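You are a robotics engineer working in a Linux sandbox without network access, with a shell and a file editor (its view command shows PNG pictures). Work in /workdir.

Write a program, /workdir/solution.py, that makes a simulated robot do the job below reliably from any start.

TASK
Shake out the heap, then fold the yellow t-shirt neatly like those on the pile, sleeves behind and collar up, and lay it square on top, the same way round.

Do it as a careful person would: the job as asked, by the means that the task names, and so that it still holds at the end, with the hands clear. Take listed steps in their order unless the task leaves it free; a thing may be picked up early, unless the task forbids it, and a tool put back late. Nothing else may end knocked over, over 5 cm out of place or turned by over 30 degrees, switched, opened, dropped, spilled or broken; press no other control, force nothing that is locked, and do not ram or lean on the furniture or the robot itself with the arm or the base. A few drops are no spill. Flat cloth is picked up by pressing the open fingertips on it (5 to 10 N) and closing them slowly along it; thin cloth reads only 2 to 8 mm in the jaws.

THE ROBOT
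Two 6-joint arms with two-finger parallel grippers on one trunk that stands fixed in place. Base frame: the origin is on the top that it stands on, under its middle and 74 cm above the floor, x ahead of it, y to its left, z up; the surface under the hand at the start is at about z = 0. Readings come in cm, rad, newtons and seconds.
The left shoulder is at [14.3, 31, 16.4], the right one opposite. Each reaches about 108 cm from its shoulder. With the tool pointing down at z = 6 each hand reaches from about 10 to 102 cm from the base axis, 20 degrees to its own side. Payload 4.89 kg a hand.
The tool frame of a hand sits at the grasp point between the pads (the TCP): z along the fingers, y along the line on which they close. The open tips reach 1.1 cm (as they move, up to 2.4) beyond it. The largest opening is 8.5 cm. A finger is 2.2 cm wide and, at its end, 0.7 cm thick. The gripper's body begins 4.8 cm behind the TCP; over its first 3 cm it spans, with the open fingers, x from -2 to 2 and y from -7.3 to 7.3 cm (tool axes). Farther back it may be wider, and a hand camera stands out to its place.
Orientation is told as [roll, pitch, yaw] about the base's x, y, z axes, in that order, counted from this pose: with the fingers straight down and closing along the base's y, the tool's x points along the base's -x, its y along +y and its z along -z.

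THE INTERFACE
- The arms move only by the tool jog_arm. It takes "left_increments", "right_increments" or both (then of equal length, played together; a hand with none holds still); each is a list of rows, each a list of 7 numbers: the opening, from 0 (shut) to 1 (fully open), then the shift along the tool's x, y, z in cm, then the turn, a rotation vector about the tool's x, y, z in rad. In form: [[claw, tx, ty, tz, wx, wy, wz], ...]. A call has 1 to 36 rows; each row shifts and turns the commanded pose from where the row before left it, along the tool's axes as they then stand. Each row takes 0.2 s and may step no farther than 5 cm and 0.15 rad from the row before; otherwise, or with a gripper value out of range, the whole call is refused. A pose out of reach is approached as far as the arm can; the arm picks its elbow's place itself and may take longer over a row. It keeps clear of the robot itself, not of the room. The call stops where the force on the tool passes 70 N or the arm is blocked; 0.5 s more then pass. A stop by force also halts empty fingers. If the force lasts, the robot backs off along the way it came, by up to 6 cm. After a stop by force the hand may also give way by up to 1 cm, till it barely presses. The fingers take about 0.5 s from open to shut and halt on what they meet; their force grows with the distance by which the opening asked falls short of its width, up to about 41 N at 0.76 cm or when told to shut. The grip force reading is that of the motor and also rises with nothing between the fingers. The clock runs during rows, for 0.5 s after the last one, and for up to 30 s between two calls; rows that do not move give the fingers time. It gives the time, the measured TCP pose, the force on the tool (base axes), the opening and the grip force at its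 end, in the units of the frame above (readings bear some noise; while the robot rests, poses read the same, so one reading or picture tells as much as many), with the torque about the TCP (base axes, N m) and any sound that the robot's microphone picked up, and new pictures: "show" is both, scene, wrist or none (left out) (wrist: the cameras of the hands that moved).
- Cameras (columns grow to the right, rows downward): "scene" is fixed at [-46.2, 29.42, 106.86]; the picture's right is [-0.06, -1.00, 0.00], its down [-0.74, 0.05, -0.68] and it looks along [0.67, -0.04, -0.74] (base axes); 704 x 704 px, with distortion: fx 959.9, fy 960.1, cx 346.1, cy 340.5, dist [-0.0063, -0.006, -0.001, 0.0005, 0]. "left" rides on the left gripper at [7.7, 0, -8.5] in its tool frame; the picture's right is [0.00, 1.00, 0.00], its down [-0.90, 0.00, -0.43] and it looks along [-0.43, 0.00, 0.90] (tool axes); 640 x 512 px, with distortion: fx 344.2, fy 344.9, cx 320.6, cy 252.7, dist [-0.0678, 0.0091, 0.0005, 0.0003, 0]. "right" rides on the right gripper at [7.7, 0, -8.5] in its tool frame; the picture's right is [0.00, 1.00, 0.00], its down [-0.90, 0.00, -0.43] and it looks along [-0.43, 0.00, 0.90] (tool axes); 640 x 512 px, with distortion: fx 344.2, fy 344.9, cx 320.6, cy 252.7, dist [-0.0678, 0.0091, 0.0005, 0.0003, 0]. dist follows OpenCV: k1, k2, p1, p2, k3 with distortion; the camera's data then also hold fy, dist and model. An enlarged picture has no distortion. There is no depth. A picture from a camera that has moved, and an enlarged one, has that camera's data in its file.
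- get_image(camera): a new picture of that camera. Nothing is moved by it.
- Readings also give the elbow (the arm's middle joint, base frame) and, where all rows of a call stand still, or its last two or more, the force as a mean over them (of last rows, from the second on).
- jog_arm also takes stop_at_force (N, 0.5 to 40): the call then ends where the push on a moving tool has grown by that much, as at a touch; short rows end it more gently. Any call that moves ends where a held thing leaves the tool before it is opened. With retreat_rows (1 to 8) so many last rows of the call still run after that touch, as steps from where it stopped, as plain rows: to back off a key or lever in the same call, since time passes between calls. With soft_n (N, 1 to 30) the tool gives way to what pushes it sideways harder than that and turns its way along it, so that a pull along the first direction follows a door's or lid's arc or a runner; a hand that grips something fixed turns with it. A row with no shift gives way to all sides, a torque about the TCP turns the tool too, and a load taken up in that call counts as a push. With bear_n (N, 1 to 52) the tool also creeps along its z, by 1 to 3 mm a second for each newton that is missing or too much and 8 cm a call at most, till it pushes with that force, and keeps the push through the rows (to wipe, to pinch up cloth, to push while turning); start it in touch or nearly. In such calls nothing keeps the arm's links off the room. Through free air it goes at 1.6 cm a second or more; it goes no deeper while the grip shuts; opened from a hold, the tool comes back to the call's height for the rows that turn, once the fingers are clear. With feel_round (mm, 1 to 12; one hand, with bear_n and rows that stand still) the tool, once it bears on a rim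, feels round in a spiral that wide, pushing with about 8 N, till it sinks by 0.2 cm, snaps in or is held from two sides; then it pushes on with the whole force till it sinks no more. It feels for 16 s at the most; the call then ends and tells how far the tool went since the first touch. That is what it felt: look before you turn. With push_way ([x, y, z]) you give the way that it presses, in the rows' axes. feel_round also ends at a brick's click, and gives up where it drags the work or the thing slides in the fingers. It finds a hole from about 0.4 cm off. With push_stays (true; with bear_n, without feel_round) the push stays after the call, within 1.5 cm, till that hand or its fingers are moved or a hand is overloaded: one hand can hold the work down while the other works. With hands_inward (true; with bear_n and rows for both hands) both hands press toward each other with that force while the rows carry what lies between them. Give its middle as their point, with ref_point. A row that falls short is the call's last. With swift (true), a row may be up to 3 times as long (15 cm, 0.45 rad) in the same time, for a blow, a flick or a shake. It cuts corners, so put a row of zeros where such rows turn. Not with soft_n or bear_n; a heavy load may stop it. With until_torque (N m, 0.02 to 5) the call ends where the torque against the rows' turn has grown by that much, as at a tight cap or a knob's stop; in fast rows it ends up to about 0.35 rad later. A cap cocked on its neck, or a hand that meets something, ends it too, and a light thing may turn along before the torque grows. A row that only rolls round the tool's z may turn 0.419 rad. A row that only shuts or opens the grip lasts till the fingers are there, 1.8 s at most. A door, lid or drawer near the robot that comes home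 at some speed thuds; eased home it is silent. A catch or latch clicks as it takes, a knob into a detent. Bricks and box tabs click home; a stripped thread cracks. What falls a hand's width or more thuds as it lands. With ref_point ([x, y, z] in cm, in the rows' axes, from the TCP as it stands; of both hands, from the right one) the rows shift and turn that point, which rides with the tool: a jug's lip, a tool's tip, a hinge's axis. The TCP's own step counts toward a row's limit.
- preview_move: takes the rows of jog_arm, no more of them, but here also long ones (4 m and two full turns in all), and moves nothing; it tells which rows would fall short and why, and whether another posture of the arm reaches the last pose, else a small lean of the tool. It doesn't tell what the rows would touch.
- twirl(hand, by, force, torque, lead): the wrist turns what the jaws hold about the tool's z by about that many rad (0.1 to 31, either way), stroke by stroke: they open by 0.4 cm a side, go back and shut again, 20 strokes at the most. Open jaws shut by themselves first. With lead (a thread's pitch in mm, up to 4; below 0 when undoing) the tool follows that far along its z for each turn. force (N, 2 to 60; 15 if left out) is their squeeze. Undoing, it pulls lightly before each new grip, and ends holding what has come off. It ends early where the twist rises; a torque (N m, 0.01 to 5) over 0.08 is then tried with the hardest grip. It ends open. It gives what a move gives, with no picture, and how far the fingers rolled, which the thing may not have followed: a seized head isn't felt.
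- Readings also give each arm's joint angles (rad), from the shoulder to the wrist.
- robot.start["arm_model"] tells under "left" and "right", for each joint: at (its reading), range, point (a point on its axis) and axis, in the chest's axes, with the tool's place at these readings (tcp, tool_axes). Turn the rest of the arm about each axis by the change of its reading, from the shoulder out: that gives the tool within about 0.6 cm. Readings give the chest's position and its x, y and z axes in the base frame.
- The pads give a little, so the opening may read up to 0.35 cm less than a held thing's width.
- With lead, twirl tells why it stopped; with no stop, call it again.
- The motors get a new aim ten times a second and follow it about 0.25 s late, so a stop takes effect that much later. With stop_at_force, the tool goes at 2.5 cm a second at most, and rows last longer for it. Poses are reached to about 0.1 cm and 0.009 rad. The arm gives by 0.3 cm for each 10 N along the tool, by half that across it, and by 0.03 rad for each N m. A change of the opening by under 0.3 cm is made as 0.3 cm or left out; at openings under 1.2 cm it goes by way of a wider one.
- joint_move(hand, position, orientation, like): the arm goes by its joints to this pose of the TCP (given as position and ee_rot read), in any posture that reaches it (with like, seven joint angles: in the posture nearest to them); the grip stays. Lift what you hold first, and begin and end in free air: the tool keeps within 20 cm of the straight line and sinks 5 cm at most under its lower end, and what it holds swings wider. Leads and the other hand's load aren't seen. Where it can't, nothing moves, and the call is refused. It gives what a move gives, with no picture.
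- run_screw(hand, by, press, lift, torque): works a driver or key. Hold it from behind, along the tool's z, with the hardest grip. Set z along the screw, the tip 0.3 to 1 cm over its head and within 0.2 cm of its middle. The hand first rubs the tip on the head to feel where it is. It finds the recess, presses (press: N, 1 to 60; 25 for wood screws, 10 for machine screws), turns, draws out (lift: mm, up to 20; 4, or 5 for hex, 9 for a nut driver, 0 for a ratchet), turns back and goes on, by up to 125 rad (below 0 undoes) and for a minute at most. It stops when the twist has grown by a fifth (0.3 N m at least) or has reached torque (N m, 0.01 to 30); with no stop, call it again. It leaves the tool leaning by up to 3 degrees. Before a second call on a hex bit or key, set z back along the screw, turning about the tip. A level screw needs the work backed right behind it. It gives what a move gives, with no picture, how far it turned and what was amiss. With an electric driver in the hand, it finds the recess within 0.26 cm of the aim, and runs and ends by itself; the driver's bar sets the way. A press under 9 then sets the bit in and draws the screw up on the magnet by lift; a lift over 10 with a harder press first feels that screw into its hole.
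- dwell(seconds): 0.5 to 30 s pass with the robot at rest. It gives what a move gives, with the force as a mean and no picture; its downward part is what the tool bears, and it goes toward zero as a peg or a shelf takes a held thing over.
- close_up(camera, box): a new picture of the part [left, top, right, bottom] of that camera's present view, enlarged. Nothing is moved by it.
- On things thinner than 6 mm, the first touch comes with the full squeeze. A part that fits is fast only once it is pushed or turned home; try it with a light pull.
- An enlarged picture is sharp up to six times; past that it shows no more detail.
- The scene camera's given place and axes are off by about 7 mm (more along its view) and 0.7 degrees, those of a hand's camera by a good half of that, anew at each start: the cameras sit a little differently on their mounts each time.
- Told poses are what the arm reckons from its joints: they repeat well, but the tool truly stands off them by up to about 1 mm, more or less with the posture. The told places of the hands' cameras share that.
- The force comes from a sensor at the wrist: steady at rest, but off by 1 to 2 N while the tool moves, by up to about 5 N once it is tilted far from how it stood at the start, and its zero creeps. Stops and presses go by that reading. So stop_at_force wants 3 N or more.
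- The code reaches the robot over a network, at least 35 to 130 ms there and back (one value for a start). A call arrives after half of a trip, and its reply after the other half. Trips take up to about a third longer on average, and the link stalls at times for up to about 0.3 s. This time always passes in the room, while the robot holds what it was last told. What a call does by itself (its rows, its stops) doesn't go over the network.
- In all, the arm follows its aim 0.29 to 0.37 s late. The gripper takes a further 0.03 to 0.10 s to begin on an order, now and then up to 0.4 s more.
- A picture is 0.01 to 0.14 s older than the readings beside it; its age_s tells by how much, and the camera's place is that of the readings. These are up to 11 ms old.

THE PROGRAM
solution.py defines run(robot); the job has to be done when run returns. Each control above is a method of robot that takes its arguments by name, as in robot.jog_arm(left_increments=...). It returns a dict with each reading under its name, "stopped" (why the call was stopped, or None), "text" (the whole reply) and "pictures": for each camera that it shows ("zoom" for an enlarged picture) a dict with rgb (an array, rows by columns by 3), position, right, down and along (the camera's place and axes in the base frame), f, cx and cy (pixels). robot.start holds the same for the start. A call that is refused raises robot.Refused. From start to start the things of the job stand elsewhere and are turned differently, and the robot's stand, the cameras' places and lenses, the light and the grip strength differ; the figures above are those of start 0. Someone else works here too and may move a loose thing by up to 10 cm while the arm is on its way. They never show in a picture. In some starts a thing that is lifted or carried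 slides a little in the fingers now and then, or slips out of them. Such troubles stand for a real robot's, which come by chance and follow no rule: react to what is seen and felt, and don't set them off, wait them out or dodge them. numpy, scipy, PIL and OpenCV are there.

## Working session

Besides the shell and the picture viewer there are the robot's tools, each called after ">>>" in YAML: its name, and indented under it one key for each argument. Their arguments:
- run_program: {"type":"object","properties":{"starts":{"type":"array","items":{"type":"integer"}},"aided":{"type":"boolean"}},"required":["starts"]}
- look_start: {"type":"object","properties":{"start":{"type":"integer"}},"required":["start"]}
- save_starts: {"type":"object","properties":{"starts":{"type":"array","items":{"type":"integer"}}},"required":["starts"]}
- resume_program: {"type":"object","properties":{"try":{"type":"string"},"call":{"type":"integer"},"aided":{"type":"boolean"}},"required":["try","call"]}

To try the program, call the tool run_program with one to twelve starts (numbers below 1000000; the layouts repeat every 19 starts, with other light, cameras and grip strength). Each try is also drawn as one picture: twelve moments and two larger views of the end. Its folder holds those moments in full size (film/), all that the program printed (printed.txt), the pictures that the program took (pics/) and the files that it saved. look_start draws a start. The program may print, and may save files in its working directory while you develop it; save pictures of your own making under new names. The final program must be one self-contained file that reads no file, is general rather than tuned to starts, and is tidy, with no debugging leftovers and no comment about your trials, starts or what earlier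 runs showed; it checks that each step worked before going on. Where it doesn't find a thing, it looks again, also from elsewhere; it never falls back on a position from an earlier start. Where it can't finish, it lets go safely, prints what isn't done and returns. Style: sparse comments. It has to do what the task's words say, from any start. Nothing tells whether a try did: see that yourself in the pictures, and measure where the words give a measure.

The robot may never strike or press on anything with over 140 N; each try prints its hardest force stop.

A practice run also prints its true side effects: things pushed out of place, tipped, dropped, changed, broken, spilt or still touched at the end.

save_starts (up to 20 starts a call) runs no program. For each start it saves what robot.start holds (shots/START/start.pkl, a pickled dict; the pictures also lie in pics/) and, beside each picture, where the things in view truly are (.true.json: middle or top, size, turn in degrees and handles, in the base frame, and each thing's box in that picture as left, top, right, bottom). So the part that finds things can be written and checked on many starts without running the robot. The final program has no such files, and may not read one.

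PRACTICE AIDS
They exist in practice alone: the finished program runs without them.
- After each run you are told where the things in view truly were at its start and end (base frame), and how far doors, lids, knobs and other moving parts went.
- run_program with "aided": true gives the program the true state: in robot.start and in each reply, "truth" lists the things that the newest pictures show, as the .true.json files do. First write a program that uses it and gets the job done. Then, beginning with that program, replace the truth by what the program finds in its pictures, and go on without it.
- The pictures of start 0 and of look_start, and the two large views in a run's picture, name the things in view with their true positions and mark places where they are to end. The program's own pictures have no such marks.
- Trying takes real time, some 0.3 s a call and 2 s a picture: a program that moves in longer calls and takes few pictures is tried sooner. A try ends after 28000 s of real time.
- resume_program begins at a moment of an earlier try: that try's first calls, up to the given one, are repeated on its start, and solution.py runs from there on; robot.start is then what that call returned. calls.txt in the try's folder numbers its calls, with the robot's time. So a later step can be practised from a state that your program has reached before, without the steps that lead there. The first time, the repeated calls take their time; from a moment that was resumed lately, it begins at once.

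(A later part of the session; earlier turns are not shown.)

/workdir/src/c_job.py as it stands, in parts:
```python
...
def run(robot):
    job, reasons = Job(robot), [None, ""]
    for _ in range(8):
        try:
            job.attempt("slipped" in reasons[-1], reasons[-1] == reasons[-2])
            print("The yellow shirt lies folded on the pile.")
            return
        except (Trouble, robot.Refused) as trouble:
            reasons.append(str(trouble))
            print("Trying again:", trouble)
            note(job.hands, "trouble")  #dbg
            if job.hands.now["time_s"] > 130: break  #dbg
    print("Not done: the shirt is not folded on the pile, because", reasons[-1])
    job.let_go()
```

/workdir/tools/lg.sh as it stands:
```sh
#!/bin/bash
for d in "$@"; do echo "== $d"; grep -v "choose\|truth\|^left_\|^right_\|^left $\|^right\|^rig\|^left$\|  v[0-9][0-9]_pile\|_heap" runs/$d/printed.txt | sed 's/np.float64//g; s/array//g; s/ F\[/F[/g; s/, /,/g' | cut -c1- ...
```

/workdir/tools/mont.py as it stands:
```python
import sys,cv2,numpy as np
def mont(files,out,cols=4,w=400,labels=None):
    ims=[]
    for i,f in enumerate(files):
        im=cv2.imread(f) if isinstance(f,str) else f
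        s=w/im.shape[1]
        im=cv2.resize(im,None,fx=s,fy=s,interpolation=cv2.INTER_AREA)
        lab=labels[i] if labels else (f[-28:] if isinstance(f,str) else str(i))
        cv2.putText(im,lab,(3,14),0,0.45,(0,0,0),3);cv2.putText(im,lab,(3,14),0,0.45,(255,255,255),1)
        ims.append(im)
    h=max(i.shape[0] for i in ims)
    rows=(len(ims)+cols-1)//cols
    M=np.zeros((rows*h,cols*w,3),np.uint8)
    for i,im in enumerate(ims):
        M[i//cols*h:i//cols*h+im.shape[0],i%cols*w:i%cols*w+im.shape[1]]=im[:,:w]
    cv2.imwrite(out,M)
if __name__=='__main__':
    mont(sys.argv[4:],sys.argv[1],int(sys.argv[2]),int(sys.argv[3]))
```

View /workdir/view/ends.png

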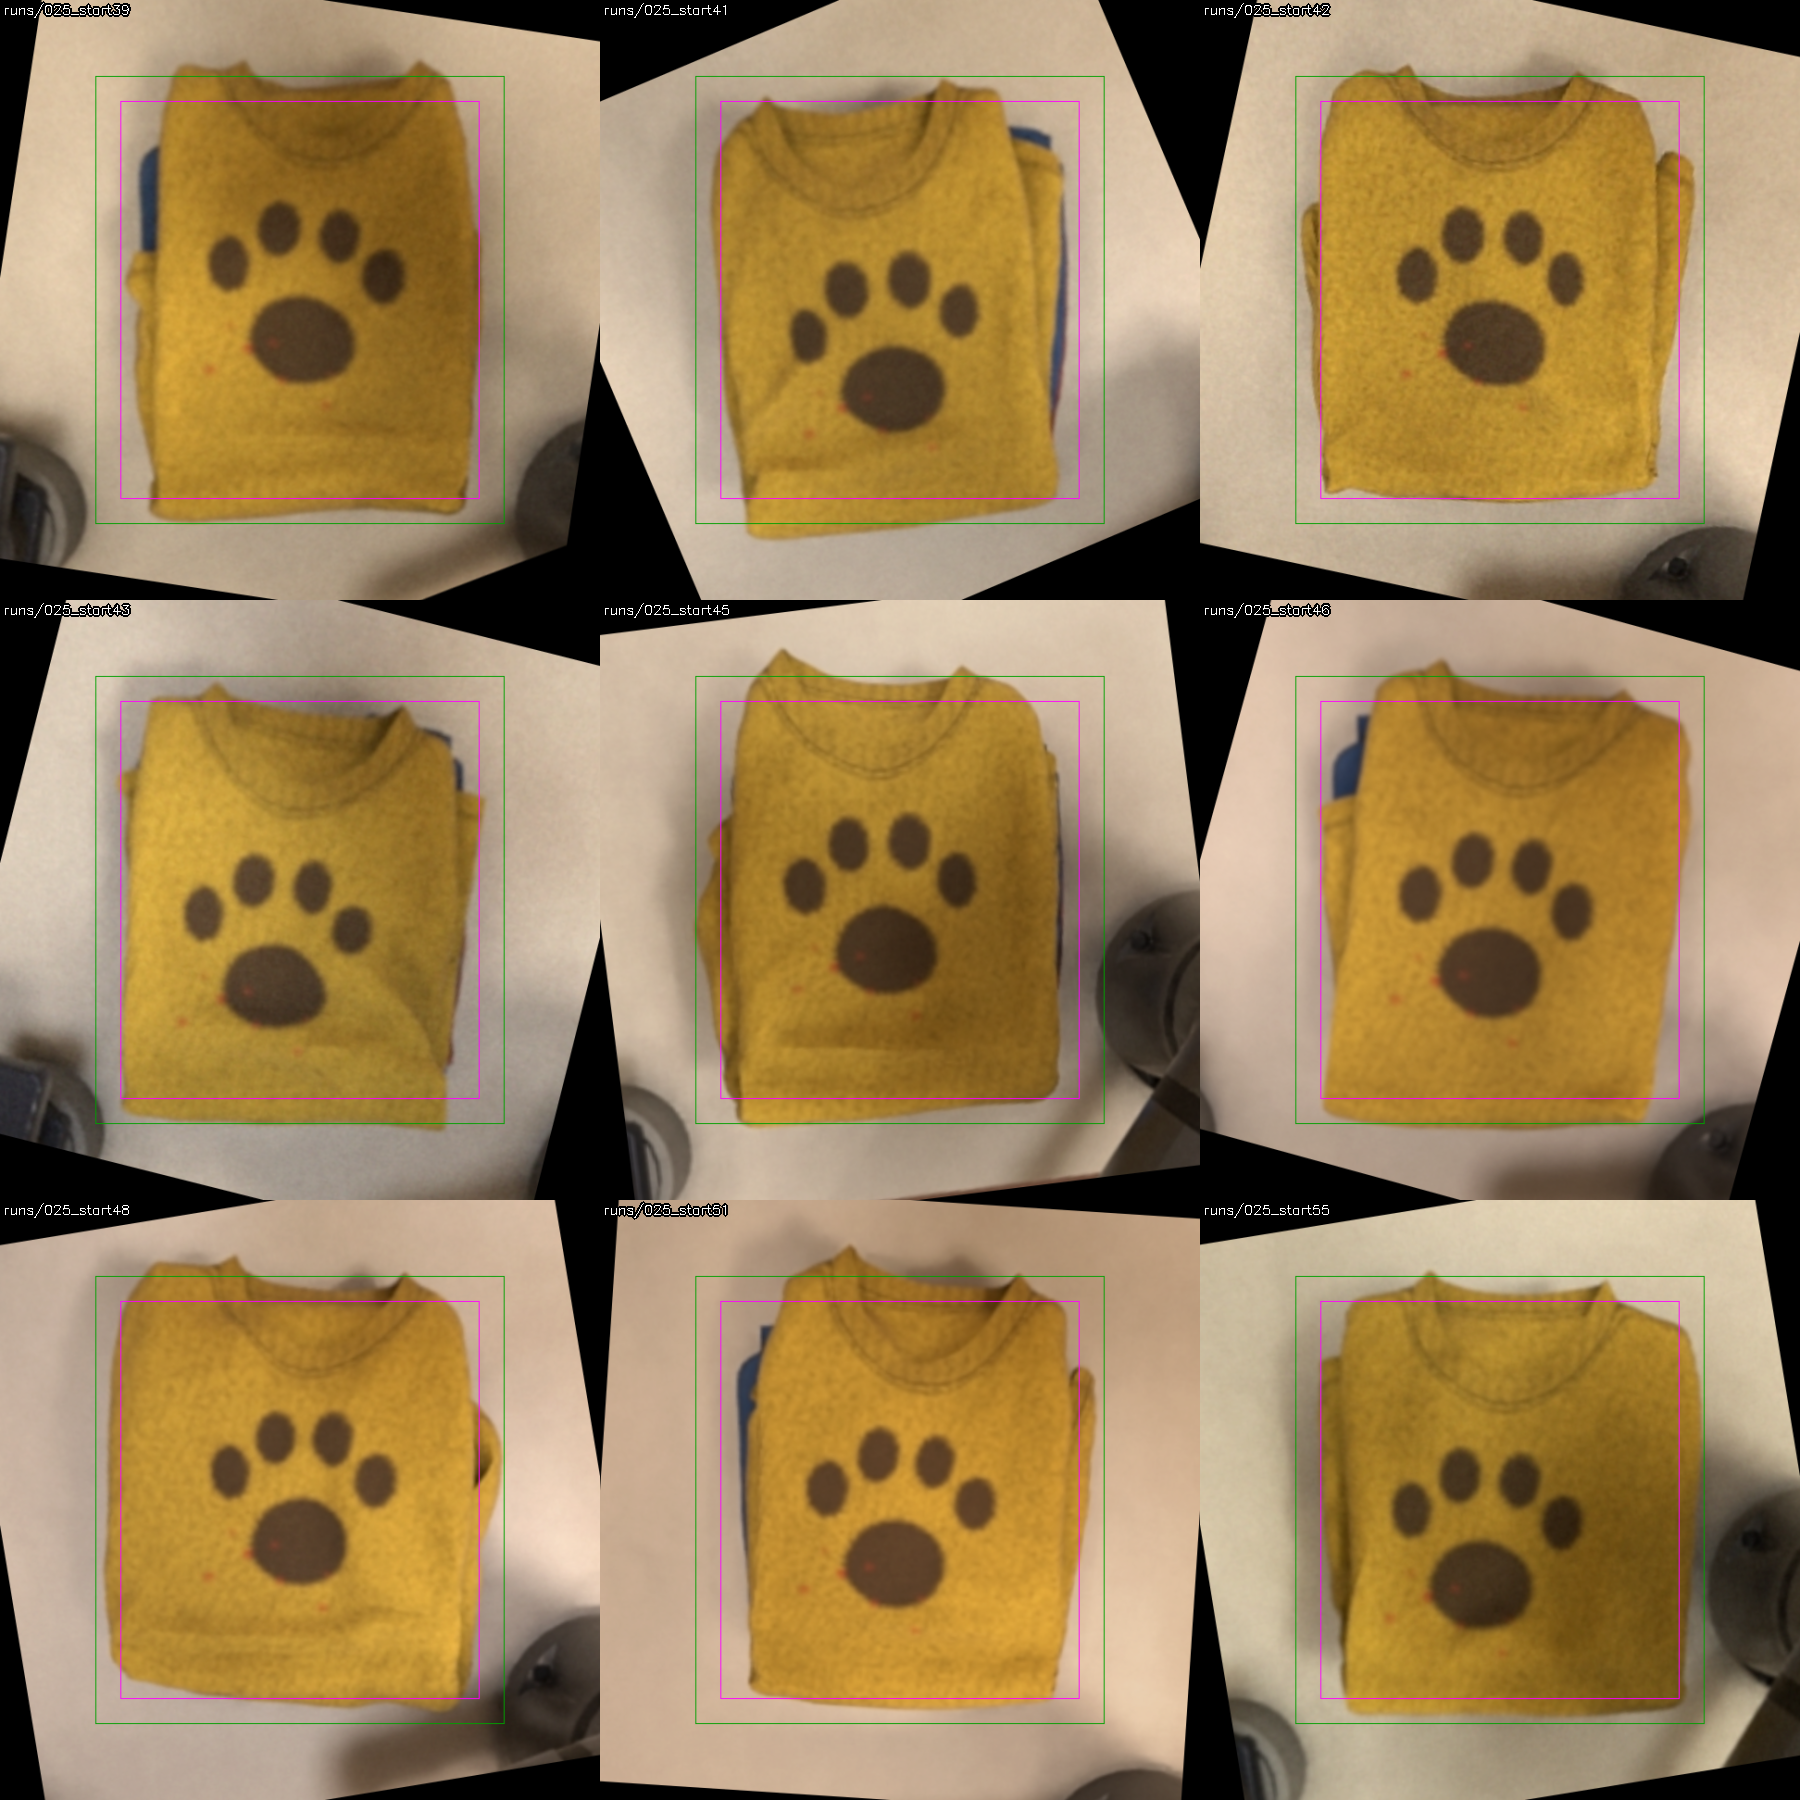

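```bash
cd /workdir && for d in runs/025_* runs/022_*; do echo "$(basename $d): $(grep -h 'length\|_look area\|neck fits\|Trying\|across' $d/printed.txt | sed 's/ *length /L/; s/ *v[0-9]*_look area /A/; s/ *neck fits /n/; s/.*across.*/X/; s/Trying again: /!/; s/, /,/g' | tr '\n' ' ' | cut -c1-330)"; done; cat tools/looks.py
```

```text
025_start38: L28.8 L47.0 X A813 n[0.34,0.79,0.2] A1472 n[0.34,1.01,0.89] A1412 n[0.74,1.02,0.76] A1428 n[0.77,1.0,1.0] !an arm was held up 
025_start39: !an arm was held up A253 L26.5 L46.8 X A1038 n[0.32,0.84,0.22] A1520 n[0.26,0.91,0.9] A1121 A748 A397 
025_start40: L27.3 L49.7 X A987 n[0.5,0.7,0.27] A1521 n[0.58,1.0,0.98] A1510 n[0.77,0.67,0.74] A1488 n[0.82,0.86,0.82] !an arm was held up 
025_start41: L27.0 L47.8 X A915 n[0.49,0.66,0.24] A1589 n[0.43,0.29,0.69] A1167 A770 A377 
025_start42: L26.0 L48.7 X A1077 n[0.32,0.68,0.19] A1600 n[0.36,0.93,0.91] A1193 A822 A414 
025_start43: L26.9 L48.5 X A1072 n[0.41,0.69,0.26] A1609 n[0.28,0.97,0.94] A1232 A840 A399 
025_start44: L22.0 L45.5 X A871 n[0.59,0.68,0.24] A1226 n[1.19,0.86,0.89] A1565 n[0.49,0.81,1.0] A1532 n[0.72,0.93,0.82] A1574 n[0.43,0.76,0.84] A1586 n[0.62,0.75,0.83] A1518 n[0.45,0.81,0.84] !enough 
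025_start45: L24.7 L50.2 X A1075 n[0.39,0.71,0.33] A1546 n[0.31,0.95,0.97] A1156 A798 A412 
025_start46: L26.1 L48.6 X A1008 n[0.41,0.7,0.23] A1581 n[0.24,1.03,0.93] A1172 A797 A382 
025_start48: L24.4 L42.3 X A912 n[0.88,0.94,0.82] X A1366 n[0.21,1.15,0.96] A1381 n[1.13,0.87,0.93] A1646 n[0.43,0.9,0.77] A1627 n[0.36,1.01,0.93] A1228 A907 A483 
025_start51: L26.2 L49.4 X A1031 n[0.5,0.71,0.26] A1562 n[0.39,0.88,0.35] A1115 A753 A370 !the shirt does not lie square on the pile 
025_start55: L25.2 L42.6 X A884 n[0.82,0.7,0.33] A1036 n[1.25,1.27,0.83] X A1146 n[0.61,0.42,0.29] A1587 n[0.35,1.0,0.49] A1185 A811 A383 
022_start19: L28.4 L49.4 X A1028 n[0.35,0.71,0.25] A1439 n[0.93,0.9,0.88] A1443 n[0.85,0.86,0.81] A1414 n[0.4,0.61,0.84] A1053 A703 A348 
022_start22: L26.0 L45.3 X A814 n[0.85,0.59,0.37] A626 n[0.76,0.84,0.78] X A970 n[0.58,0.59,0.42] A637 n[0.82,0.71,0.77] X A922 n[0.88,1.06,1.29] X A977 n[0.32,0.91,0.28] A1351 n[0.72,0.94,0.84] A1568 n[0.62,0.8,0.77] A1527 n[0.46,0.7,0.82] A1212 A826 A400 
022_start24: L27.8 L46.9 X A931 n[0.44,1.03,0.42] A1466 n[0.96,0.86,0.94] A1474 n[0.96,0.88,0.81] A1377 n[0.55,1.0,1.07] X A1104 n[0.25,1.25,0.27] A1431 n[1.03,0.95,0.9] A1480 n[0.86,0.91,0.85] A1418 n[0.97,0.82,0.84] !an arm was held up 
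022_start28: L24.2 L48.7 X A1037 n[0.48,0.7,0.3] A1509 n[1.02,0.95,0.92] A1550 n[0.32,0.91,1.02] A1156 A718 A304 
022_start31: L22.1 L46.1 X A988 n[0.43,0.46,0.27] A1357 n[0.78,0.97,0.91] A1606 n[0.37,0.91,0.88] A1626 n[0.32,0.91,0.87] A1541 n[0.39,0.68,0.74] A1132 A784 A798 A792 !a side did not fold over neatly 
022_start33: L26.8 L47.0 X A1049 n[0.46,0.71,0.35] A1555 n[0.58,0.77,0.89] A1575 n[0.49,0.78,0.77] A1167 A764 A352 
022_start35: L26.7 L48.0 X A908 n[0.59,0.71,0.31] A1521 n[0.54,0.95,0.84] A1610 n[0.4,0.89,0.88] A1172 A751 A345 
022_start37: L23.2 L50.5 X A1078 n[0.45,0.7,0.3] A1541 n[0.72,0.95,0.88] !an arm was held up A1586 n[0.76,0.78,0.77] !an arm was held up A1453 n[0.42,0.78,0.88] !an arm was held up A1444 n[0.28,0.84,0.86] !an arm was held up A1496 n[0.29,1.12,0.85] !an arm was held up A1426 n[0.3,1.2,0.69] !an arm was held up 
import sys,glob,cv2,numpy as np; sys.path.insert(0,'/workdir/tools')
from mont import mont
n=int(sys.argv[1]); ims=[];labs=[]
for r in sys.argv[2:]:
    fs=sorted(glob.glob(f'/workdir/runs/{r}/v*_look.png'))[-n:]
    for f in fs:
        ims.append(cv2.imread(f)[10:360,20:440]); labs.append(r[-7:]+' '+f[-12:-9])
    for k in range(n-len(fs)): ims.append(np.zeros((350,420,3),np.uint8)); labs.append('')
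mont(ims,'/workdir/view/looks.png',n,min(420,2000//n),labs)
```

```bash
cd /workdir && ls runs/025_start44/*.png | xargs -n1 basename | tr '\n' ' '; cat > tools/pick.py <<'EOF'
"""pick.py out cols width r0 r1 c0 c1 spec... ; spec = run:tag:index"""
import sys,glob,cv2,numpy as np; sys.path.insert(0,'/workdir/tools')
from mont import mont
out,cols,w,r0,r1,c0,c1=sys.argv[1],*map(int,sys.argv[2:8]); ims=[];labs=[]
for sp in sys.argv[8:]:
    r,tag,i=sp.split(':'); fs=sorted(glob.glob(f'/workdir/runs/{r}/v*_{tag}.png'))
    try: f=fs[int(i)]; ims.append(cv2.imread(f)[r0:r1,c0:c1]); labs.append(r[-7:]+' '+f.split('/')[-1][:-4])
    except IndexError: ims.append(np.zeros((r1-r0,c1-c0,3),np.uint8)); labs.append('')
mont(ims,f'/workdir/view/{out}.png',cols,w,labs)
EOF
python tools/pick.py a 4 490 0 300 20 560 $(for s in 38 40 44 48 55 41 42 46; do echo 025_start$s:line:2 025_start$s:look:0; done)
```

```text
film.png v01_pile.png v02_heap.png v03_line.png v04_line.png v05_look.png v06_look.png v07_look.png v08_look.png v09_look.png v10_look.png v11_look.png 
```

View /workdir/view/a.png

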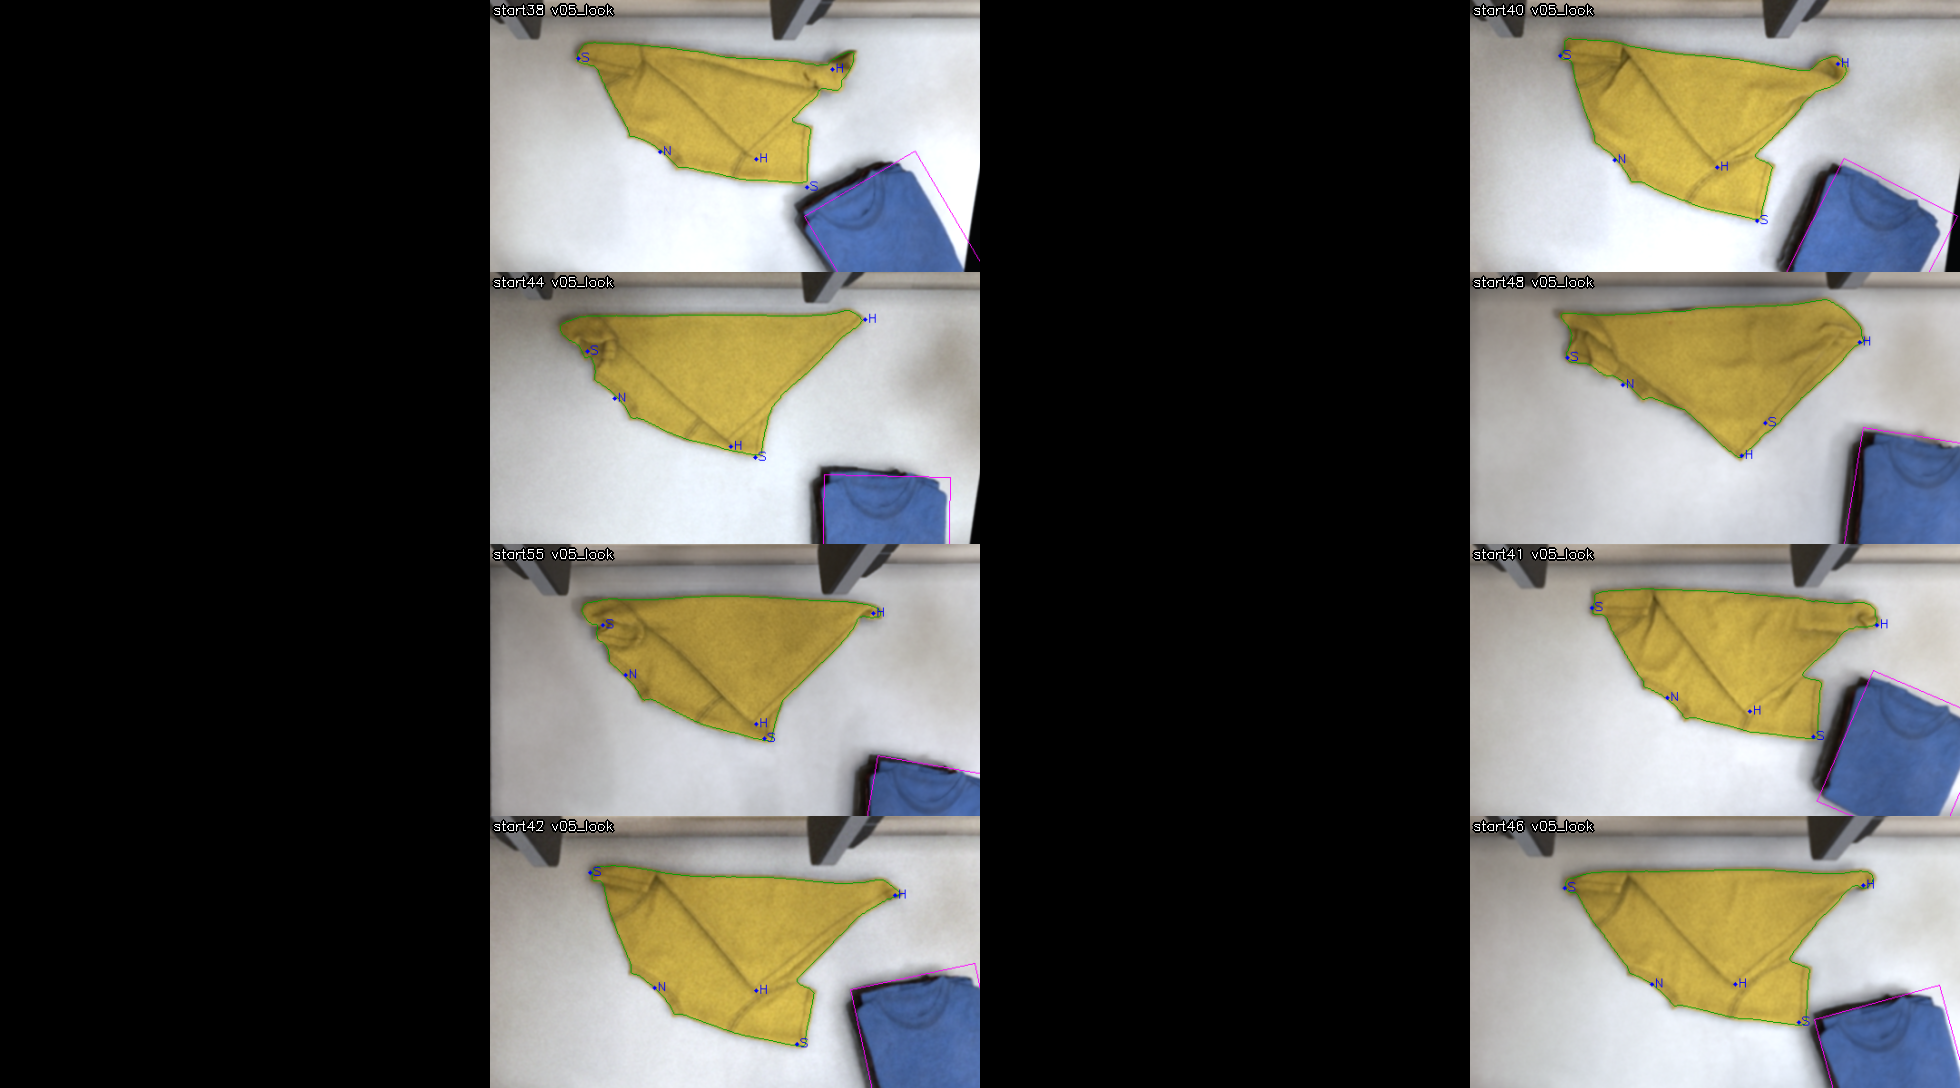

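```bash
cd /workdir && python tools/pick.py a 4 490 0 260 20 560 $(for s in 44 48 55 38 41 42 46 45 43 51; do echo 025_start$s:line:0 025_start$s:line:1; done); for s in 44 48 55 42; do grep -h "pinched\|top l" runs/025_start$s/printed.txt | head -3 | cut -c1-150; done
```

```text
[170|20] top l[32.0, 32.0, 58.1] F[0.0, 0.1, -0.1] w4.33 r[28.4, 27.2, 9.5] F[0.1, -0.2, 0.8] w0.49
[1039|43] pinched l[41.0, 3.5, 2.8] F[0.2, -0.7, 9.7] w0.76 r[51.0, -15.9, 3.6] F[0.6, 1.1, 4.0] w0.46
[1521|67] pinched l[46.7, 37.0, 3.6] F[-0.1, -0.4, 0.8] w0.68 r[40.2, -7.9, 2.7] F[1.2, -0.6, 8.1] w0.76
[163|15] top l[32.0, 31.9, 57.9] F[0.3, 0.6, 0.4] w4.25 r[30.3, 20.2, 9.4] F[-0.1, -0.5, 0.5] w0.48
[1170|40] pinched l[37.2, 4.4, 2.6] F[1.0, 1.2, 7.6] w0.67 r[50.9, -15.8, 3.7] F[-2.3, 1.1, 7.8] w0.44
[1667|64] pinched l[47.2, 37.1, 3.6] F[0.0, -0.5, 1.6] w0.63 r[48.5, -5.2, 2.9] F[-0.6, -0.9, 8.0] w0.63
[119|14] top l[32.0, 32.0, 58.1] F[0.0, 0.0, 0.0] w4.22 r[31.1, 23.7, 9.6] F[1.1, 0.3, 0.7] w0.38
[943|35] pinched l[37.9, 5.4, 2.8] F[0.6, -1.6, 8.2] w0.48 r[50.8, -16.1, 3.6] F[0.6, 1.2, 3.3] w0.35
[1481|59] pinched l[47.0, 37.2, 3.6] F[0.3, -0.5, 1.1] w0.45 r[40.7, -4.9, 2.6] F[0.9, -0.5, 7.5] w0.61
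[183|16] top l[31.0, 29.0, 9.5] F[0.0, 0.1, 0.4] w0.53 r[38.0, -22.0, 37.9] F[0.8, -0.1, -1.0] w4.28
[818|39] pinched l[39.9, 7.5, 2.7] F[0.2, -1.1, 8.0] w0.36 r[38.0, -22.0, 37.9] F[0.4, -0.1, -0.2] w4.28
[1369|59] pinched l[47.0, 37.0, 3.4] F[-0.1, -0.7, -0.1] w0.32 r[53.0, -11.5, 2.8] F[-0.3, 2.1, 9.2] w0.32
```

View /workdir/view/a.png

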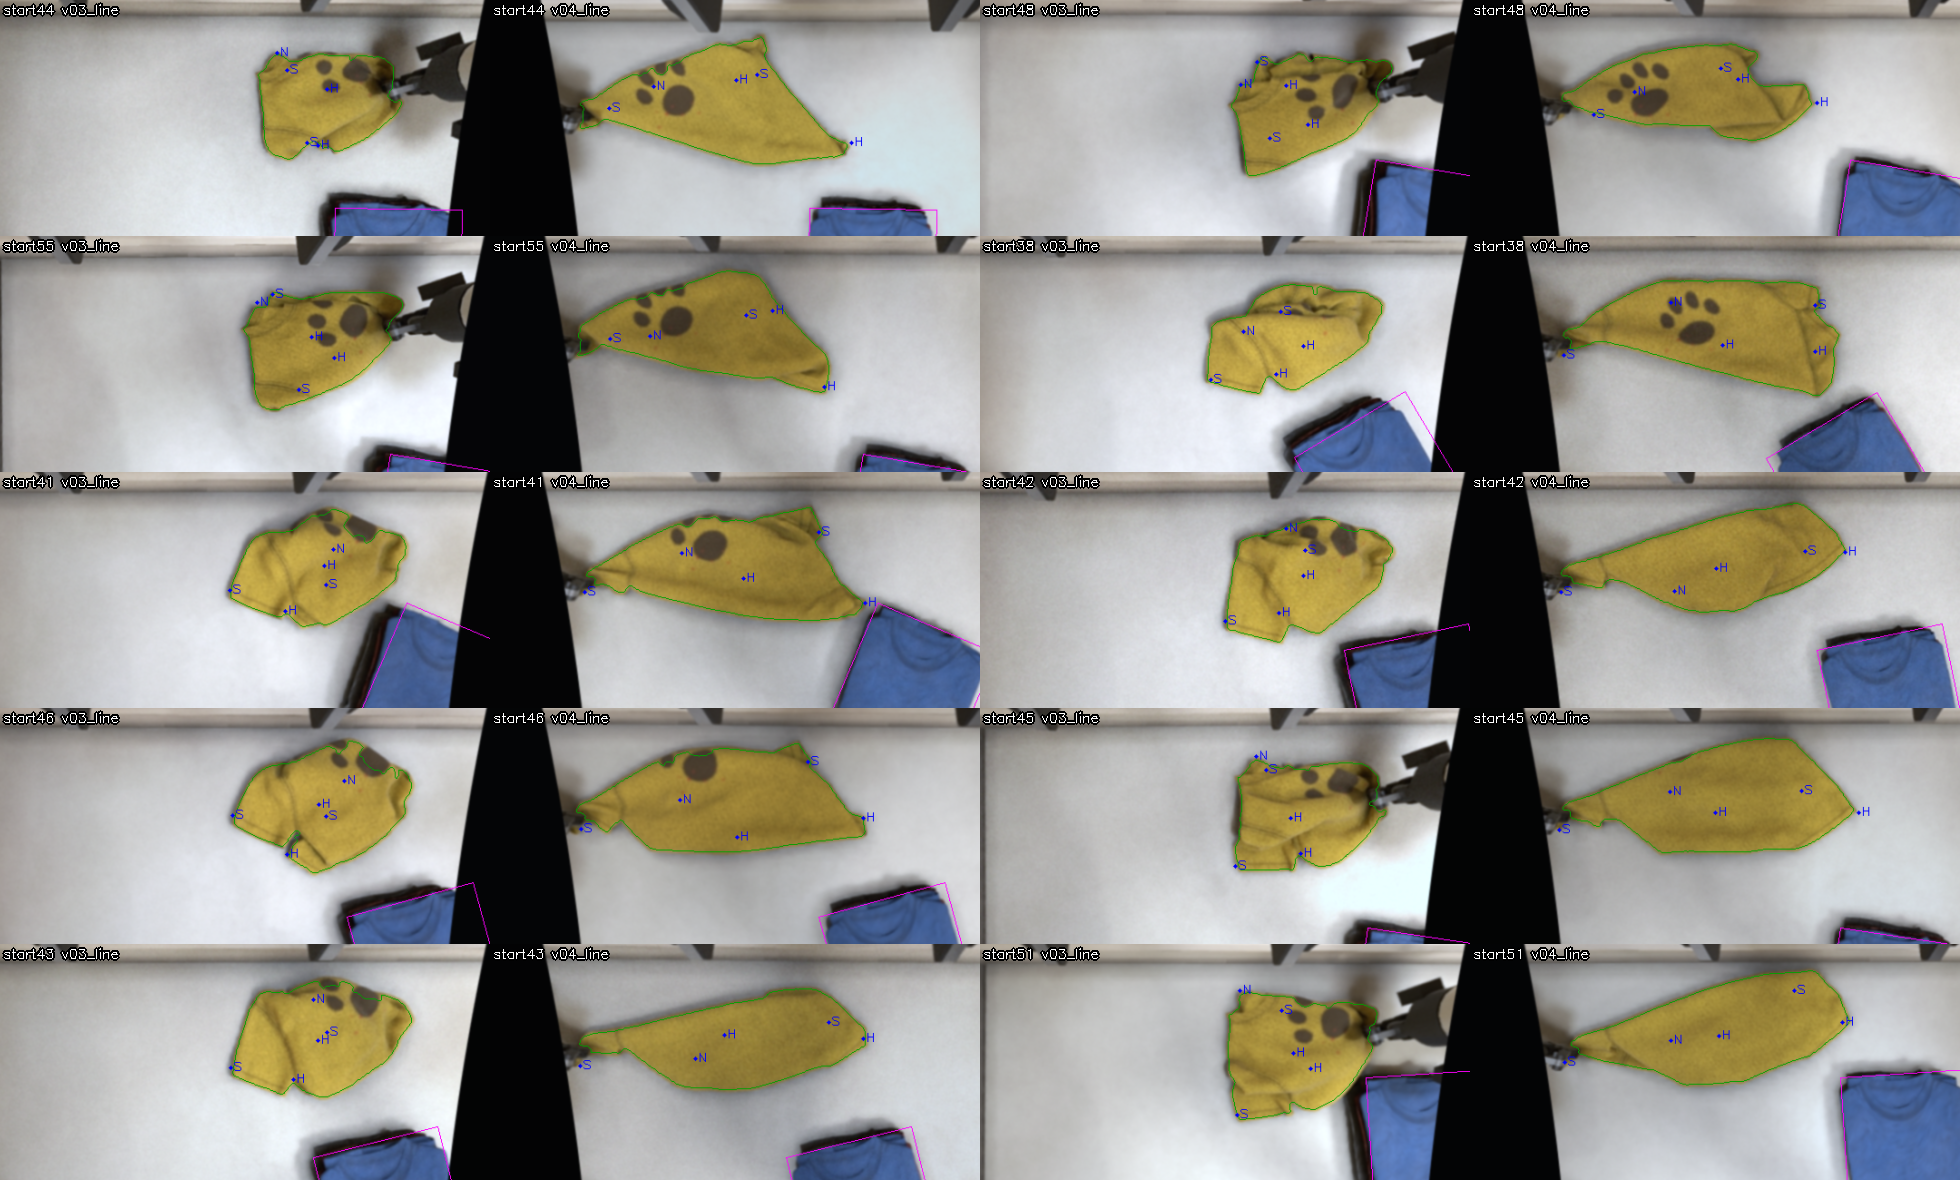

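```bash
cd /workdir && grep -H "top l" runs/022_*/printed.txt runs/025_*/printed.txt | awk '{print $1,$3,$4,$5,$6,$10,$11,$12,$13,$17}' | cut -c6-120;  python tools/pick.py a 4 490 20 380 20 420 $(for s in 38 40; do echo 025_start$s:look:1 025_start$s:look:2 025_start$s:look:3; done) 025_start44:look:3 025_start44:look:5
```

```text
022_start19/printed.txt:[89|17] l[28.6, 45.8, 9.6] F[-0.1, r[38.0, -21.9, 38.1] F[0.2, 
022_start22/printed.txt:[68|12] l[30.2, 34.5, 9.5] F[0.1, r[38.0, -22.0, 38.0] F[-1.0, 
022_start24/printed.txt:[72|13] l[28.8, 28.6, 9.5] F[0.5, r[38.0, -22.0, 38.0] F[-0.2, 
022_start28/printed.txt:[103|16] l[32.0, 32.1, 58.0] F[0.0, r[26.5, 26.8, 9.5] F[-0.4, 
022_start31/printed.txt:[72|13] l[32.0, 32.0, 58.0] F[0.4, r[27.0, 17.0, 9.6] F[0.0, 
022_start33/printed.txt:[79|13] l[32.0, 32.0, 58.0] F[0.2, r[30.7, 26.4, 9.6] F[0.2, 
022_start35/printed.txt:[79|15] l[30.8, 36.4, 9.5] F[0.1, r[38.0, -22.0, 38.0] F[-0.3, 
022_start37/printed.txt:[82|13] l[32.0, 32.0, 58.0] F[1.1, r[23.1, 17.2, 9.6] F[-0.2, 
025_start38/printed.txt:[237|17] l[28.8, 46.8, 9.6] F[0.4, r[37.9, -22.0, 37.8] F[0.0, 
025_start39/printed.txt:[238|35] l[30.9, 28.2, 9.5] F[0.0, r[38.0, -22.0, 38.0] F[0.2, 
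025_start40/printed.txt:[163|14] l[32.3, 46.4, 9.5] F[-0.2, r[38.0, -21.9, 38.0] F[-0.1, 
025_start41/printed.txt:[158|14] l[29.4, 35.2, 9.5] F[-0.2, r[38.1, -22.0, 38.0] F[0.1, 
025_start42/printed.txt:[183|16] l[31.0, 29.0, 9.5] F[0.0, r[38.0, -22.0, 37.9] F[0.8, 
025_start43/printed.txt:[167|14] l[28.6, 28.2, 9.5] F[0.9, r[38.0, -22.0, 37.9] F[0.3, 
025_start44/printed.txt:[170|20] l[32.0, 32.0, 58.1] F[0.0, r[28.4, 27.2, 9.5] F[0.1, 
025_start45/printed.txt:[135|14] l[32.0, 32.0, 58.2] F[0.1, r[29.1, 20.0, 9.6] F[-0.6, 
025_start46/printed.txt:[218|13] l[25.8, 28.2, 9.5] F[0.2, r[38.1, -21.9, 37.9] F[-0.4, 
025_start48/printed.txt:[163|15] l[32.0, 31.9, 57.9] F[0.3, r[30.3, 20.2, 9.4] F[-0.1, 
025_start51/printed.txt:[167|17] l[32.1, 31.9, 58.0] F[0.2, r[27.5, 17.9, 9.4] F[0.5, 
025_start55/printed.txt:[119|14] l[32.0, 32.0, 58.1] F[0.0, r[31.1, 23.7, 9.6] F[1.1, 
```

View /workdir/view/a.png

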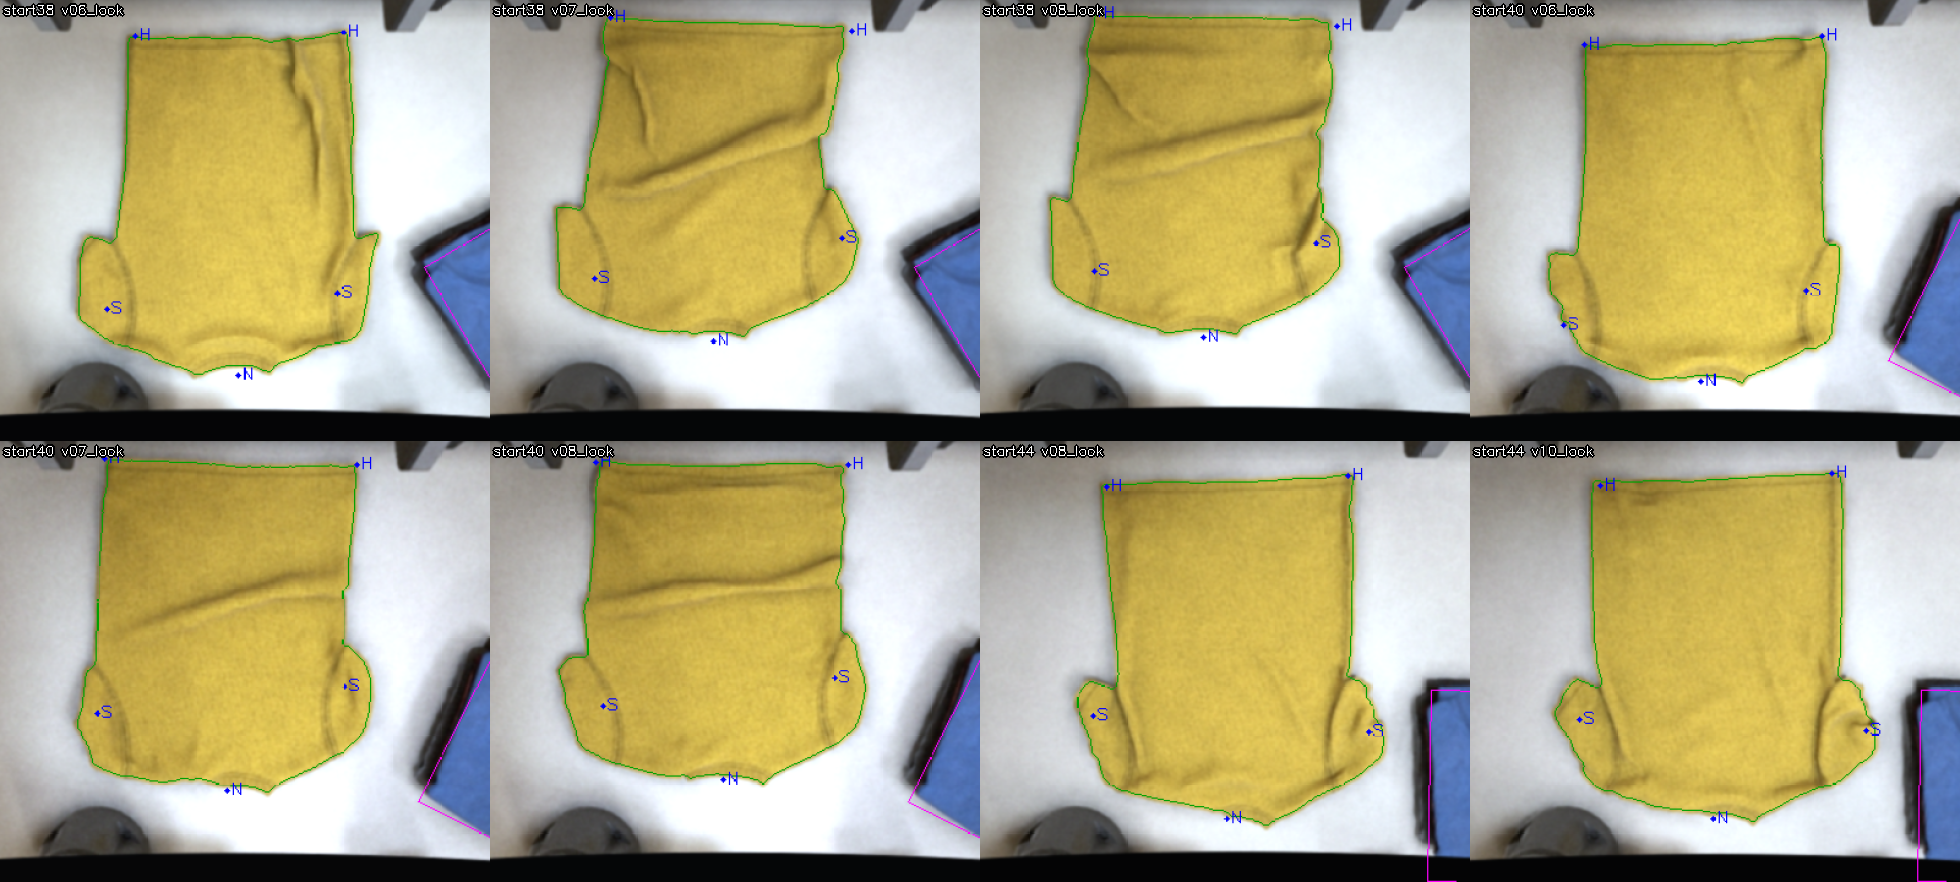

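```bash
cd /workdir && python tools/pick.py a 9 220 20 380 110 330 $(for s in 39 41 42 43 45 46 48 51 55; do echo 025_start$s:look:-2; done) $(for s in 39 41 42 43 45 46 48 51 55; do echo 025_start$s:look:-1; done); W=200 tools/lg.sh 025_start39 | head -12; for s in 39 41 42 43 45 46 48 51 55; do grep -h "pinched" runs/025_start$s/printed.txt | tail -4 | sed 's/.* w\([0-9.]*\) .* w\([0-9.]*\)/\1,\2/' | tr '\n' ' '; grep -h "packet" runs/025_start$s/printed.txt | sed 's/np.float64//g'; done
```

```text
== 025_start39
walls [64.5 65. ]
pile [ 17.5 -18.1] 8.4 [23.5 21.   6.6]
    pairs []
fell short 3.1 time_s: 9.5
fell short 3.2 time_s: 10.4
ri
fell short 2.7 time_s: 15.1
fell short 2.7 time_s: 16.0
fell short 2.5 time_s: 21.6
fell short 2.3 time_s: 23.5
Trying again: an arm was held up
0.36,0.32 0.4,0.36 0.2,0.44 0.8,0.72     packet a [ 0.4 24.8] b [-8.   8.6] nose [(24.7), (24.2)] hem 45.1 station 43.4
0.4,0.28 0.25,0.28 0.15,0.43 0.68,0.84     packet a [ 1.  23.7] b [-7.5  9.4] nose [(23.6), (23.2)] hem 46.3 station 44.6
0.55,0.32 0.43,0.36 0.24,0.36 0.68,0.48     packet a [ 0.7 24.1] b [-8.6  9.3] nose [(24.0), (23.8)] hem 46.1 station 44.4
0.53,0.31 0.36,0.31 0.31,0.45 0.73,0.67     packet a [ 0.5 24. ] b [-8.8  9.2] nose [(22.1), (24.2)] hem 46.9 station 45.2
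0.76,0.32 0.76,0.32 0.28,0.21 0.64,0.53     packet a [ 1. 25.] b [-8.8  8.8] nose [(25.0), (24.5)] hem 46.0 station 44.3
0.38,0.35 0.38,0.38 0.9,0.35 0.67,0.8     packet a [ 0.6 23.3] b [-8.1  9.2] nose [(23.2), (23.0)] hem 46.6 station 44.9
0.22,0.33 0.22,0.0 0.22,0.3 0.41,0.67     packet a [ 0.8 25.4] b [-9.6 11.1] nose [(24.6), (25.1)] hem 47.0 station 45.3
0.28,0.31 0.39,0.31 0.31,0.31 0.48,0.64     packet a [ 0.7 23.2] b [-8.4  8.7] nose [(22.6), (23.2)] hem 45.3 station 43.6
0.19,0.32 0.58,0.35 0.29,0.61 0.8,0.64     packet a [ 0.5 22.6] b [-9.7  8.5] nose [(22.5), (22.5)] hem 45.9 station 44.2
```

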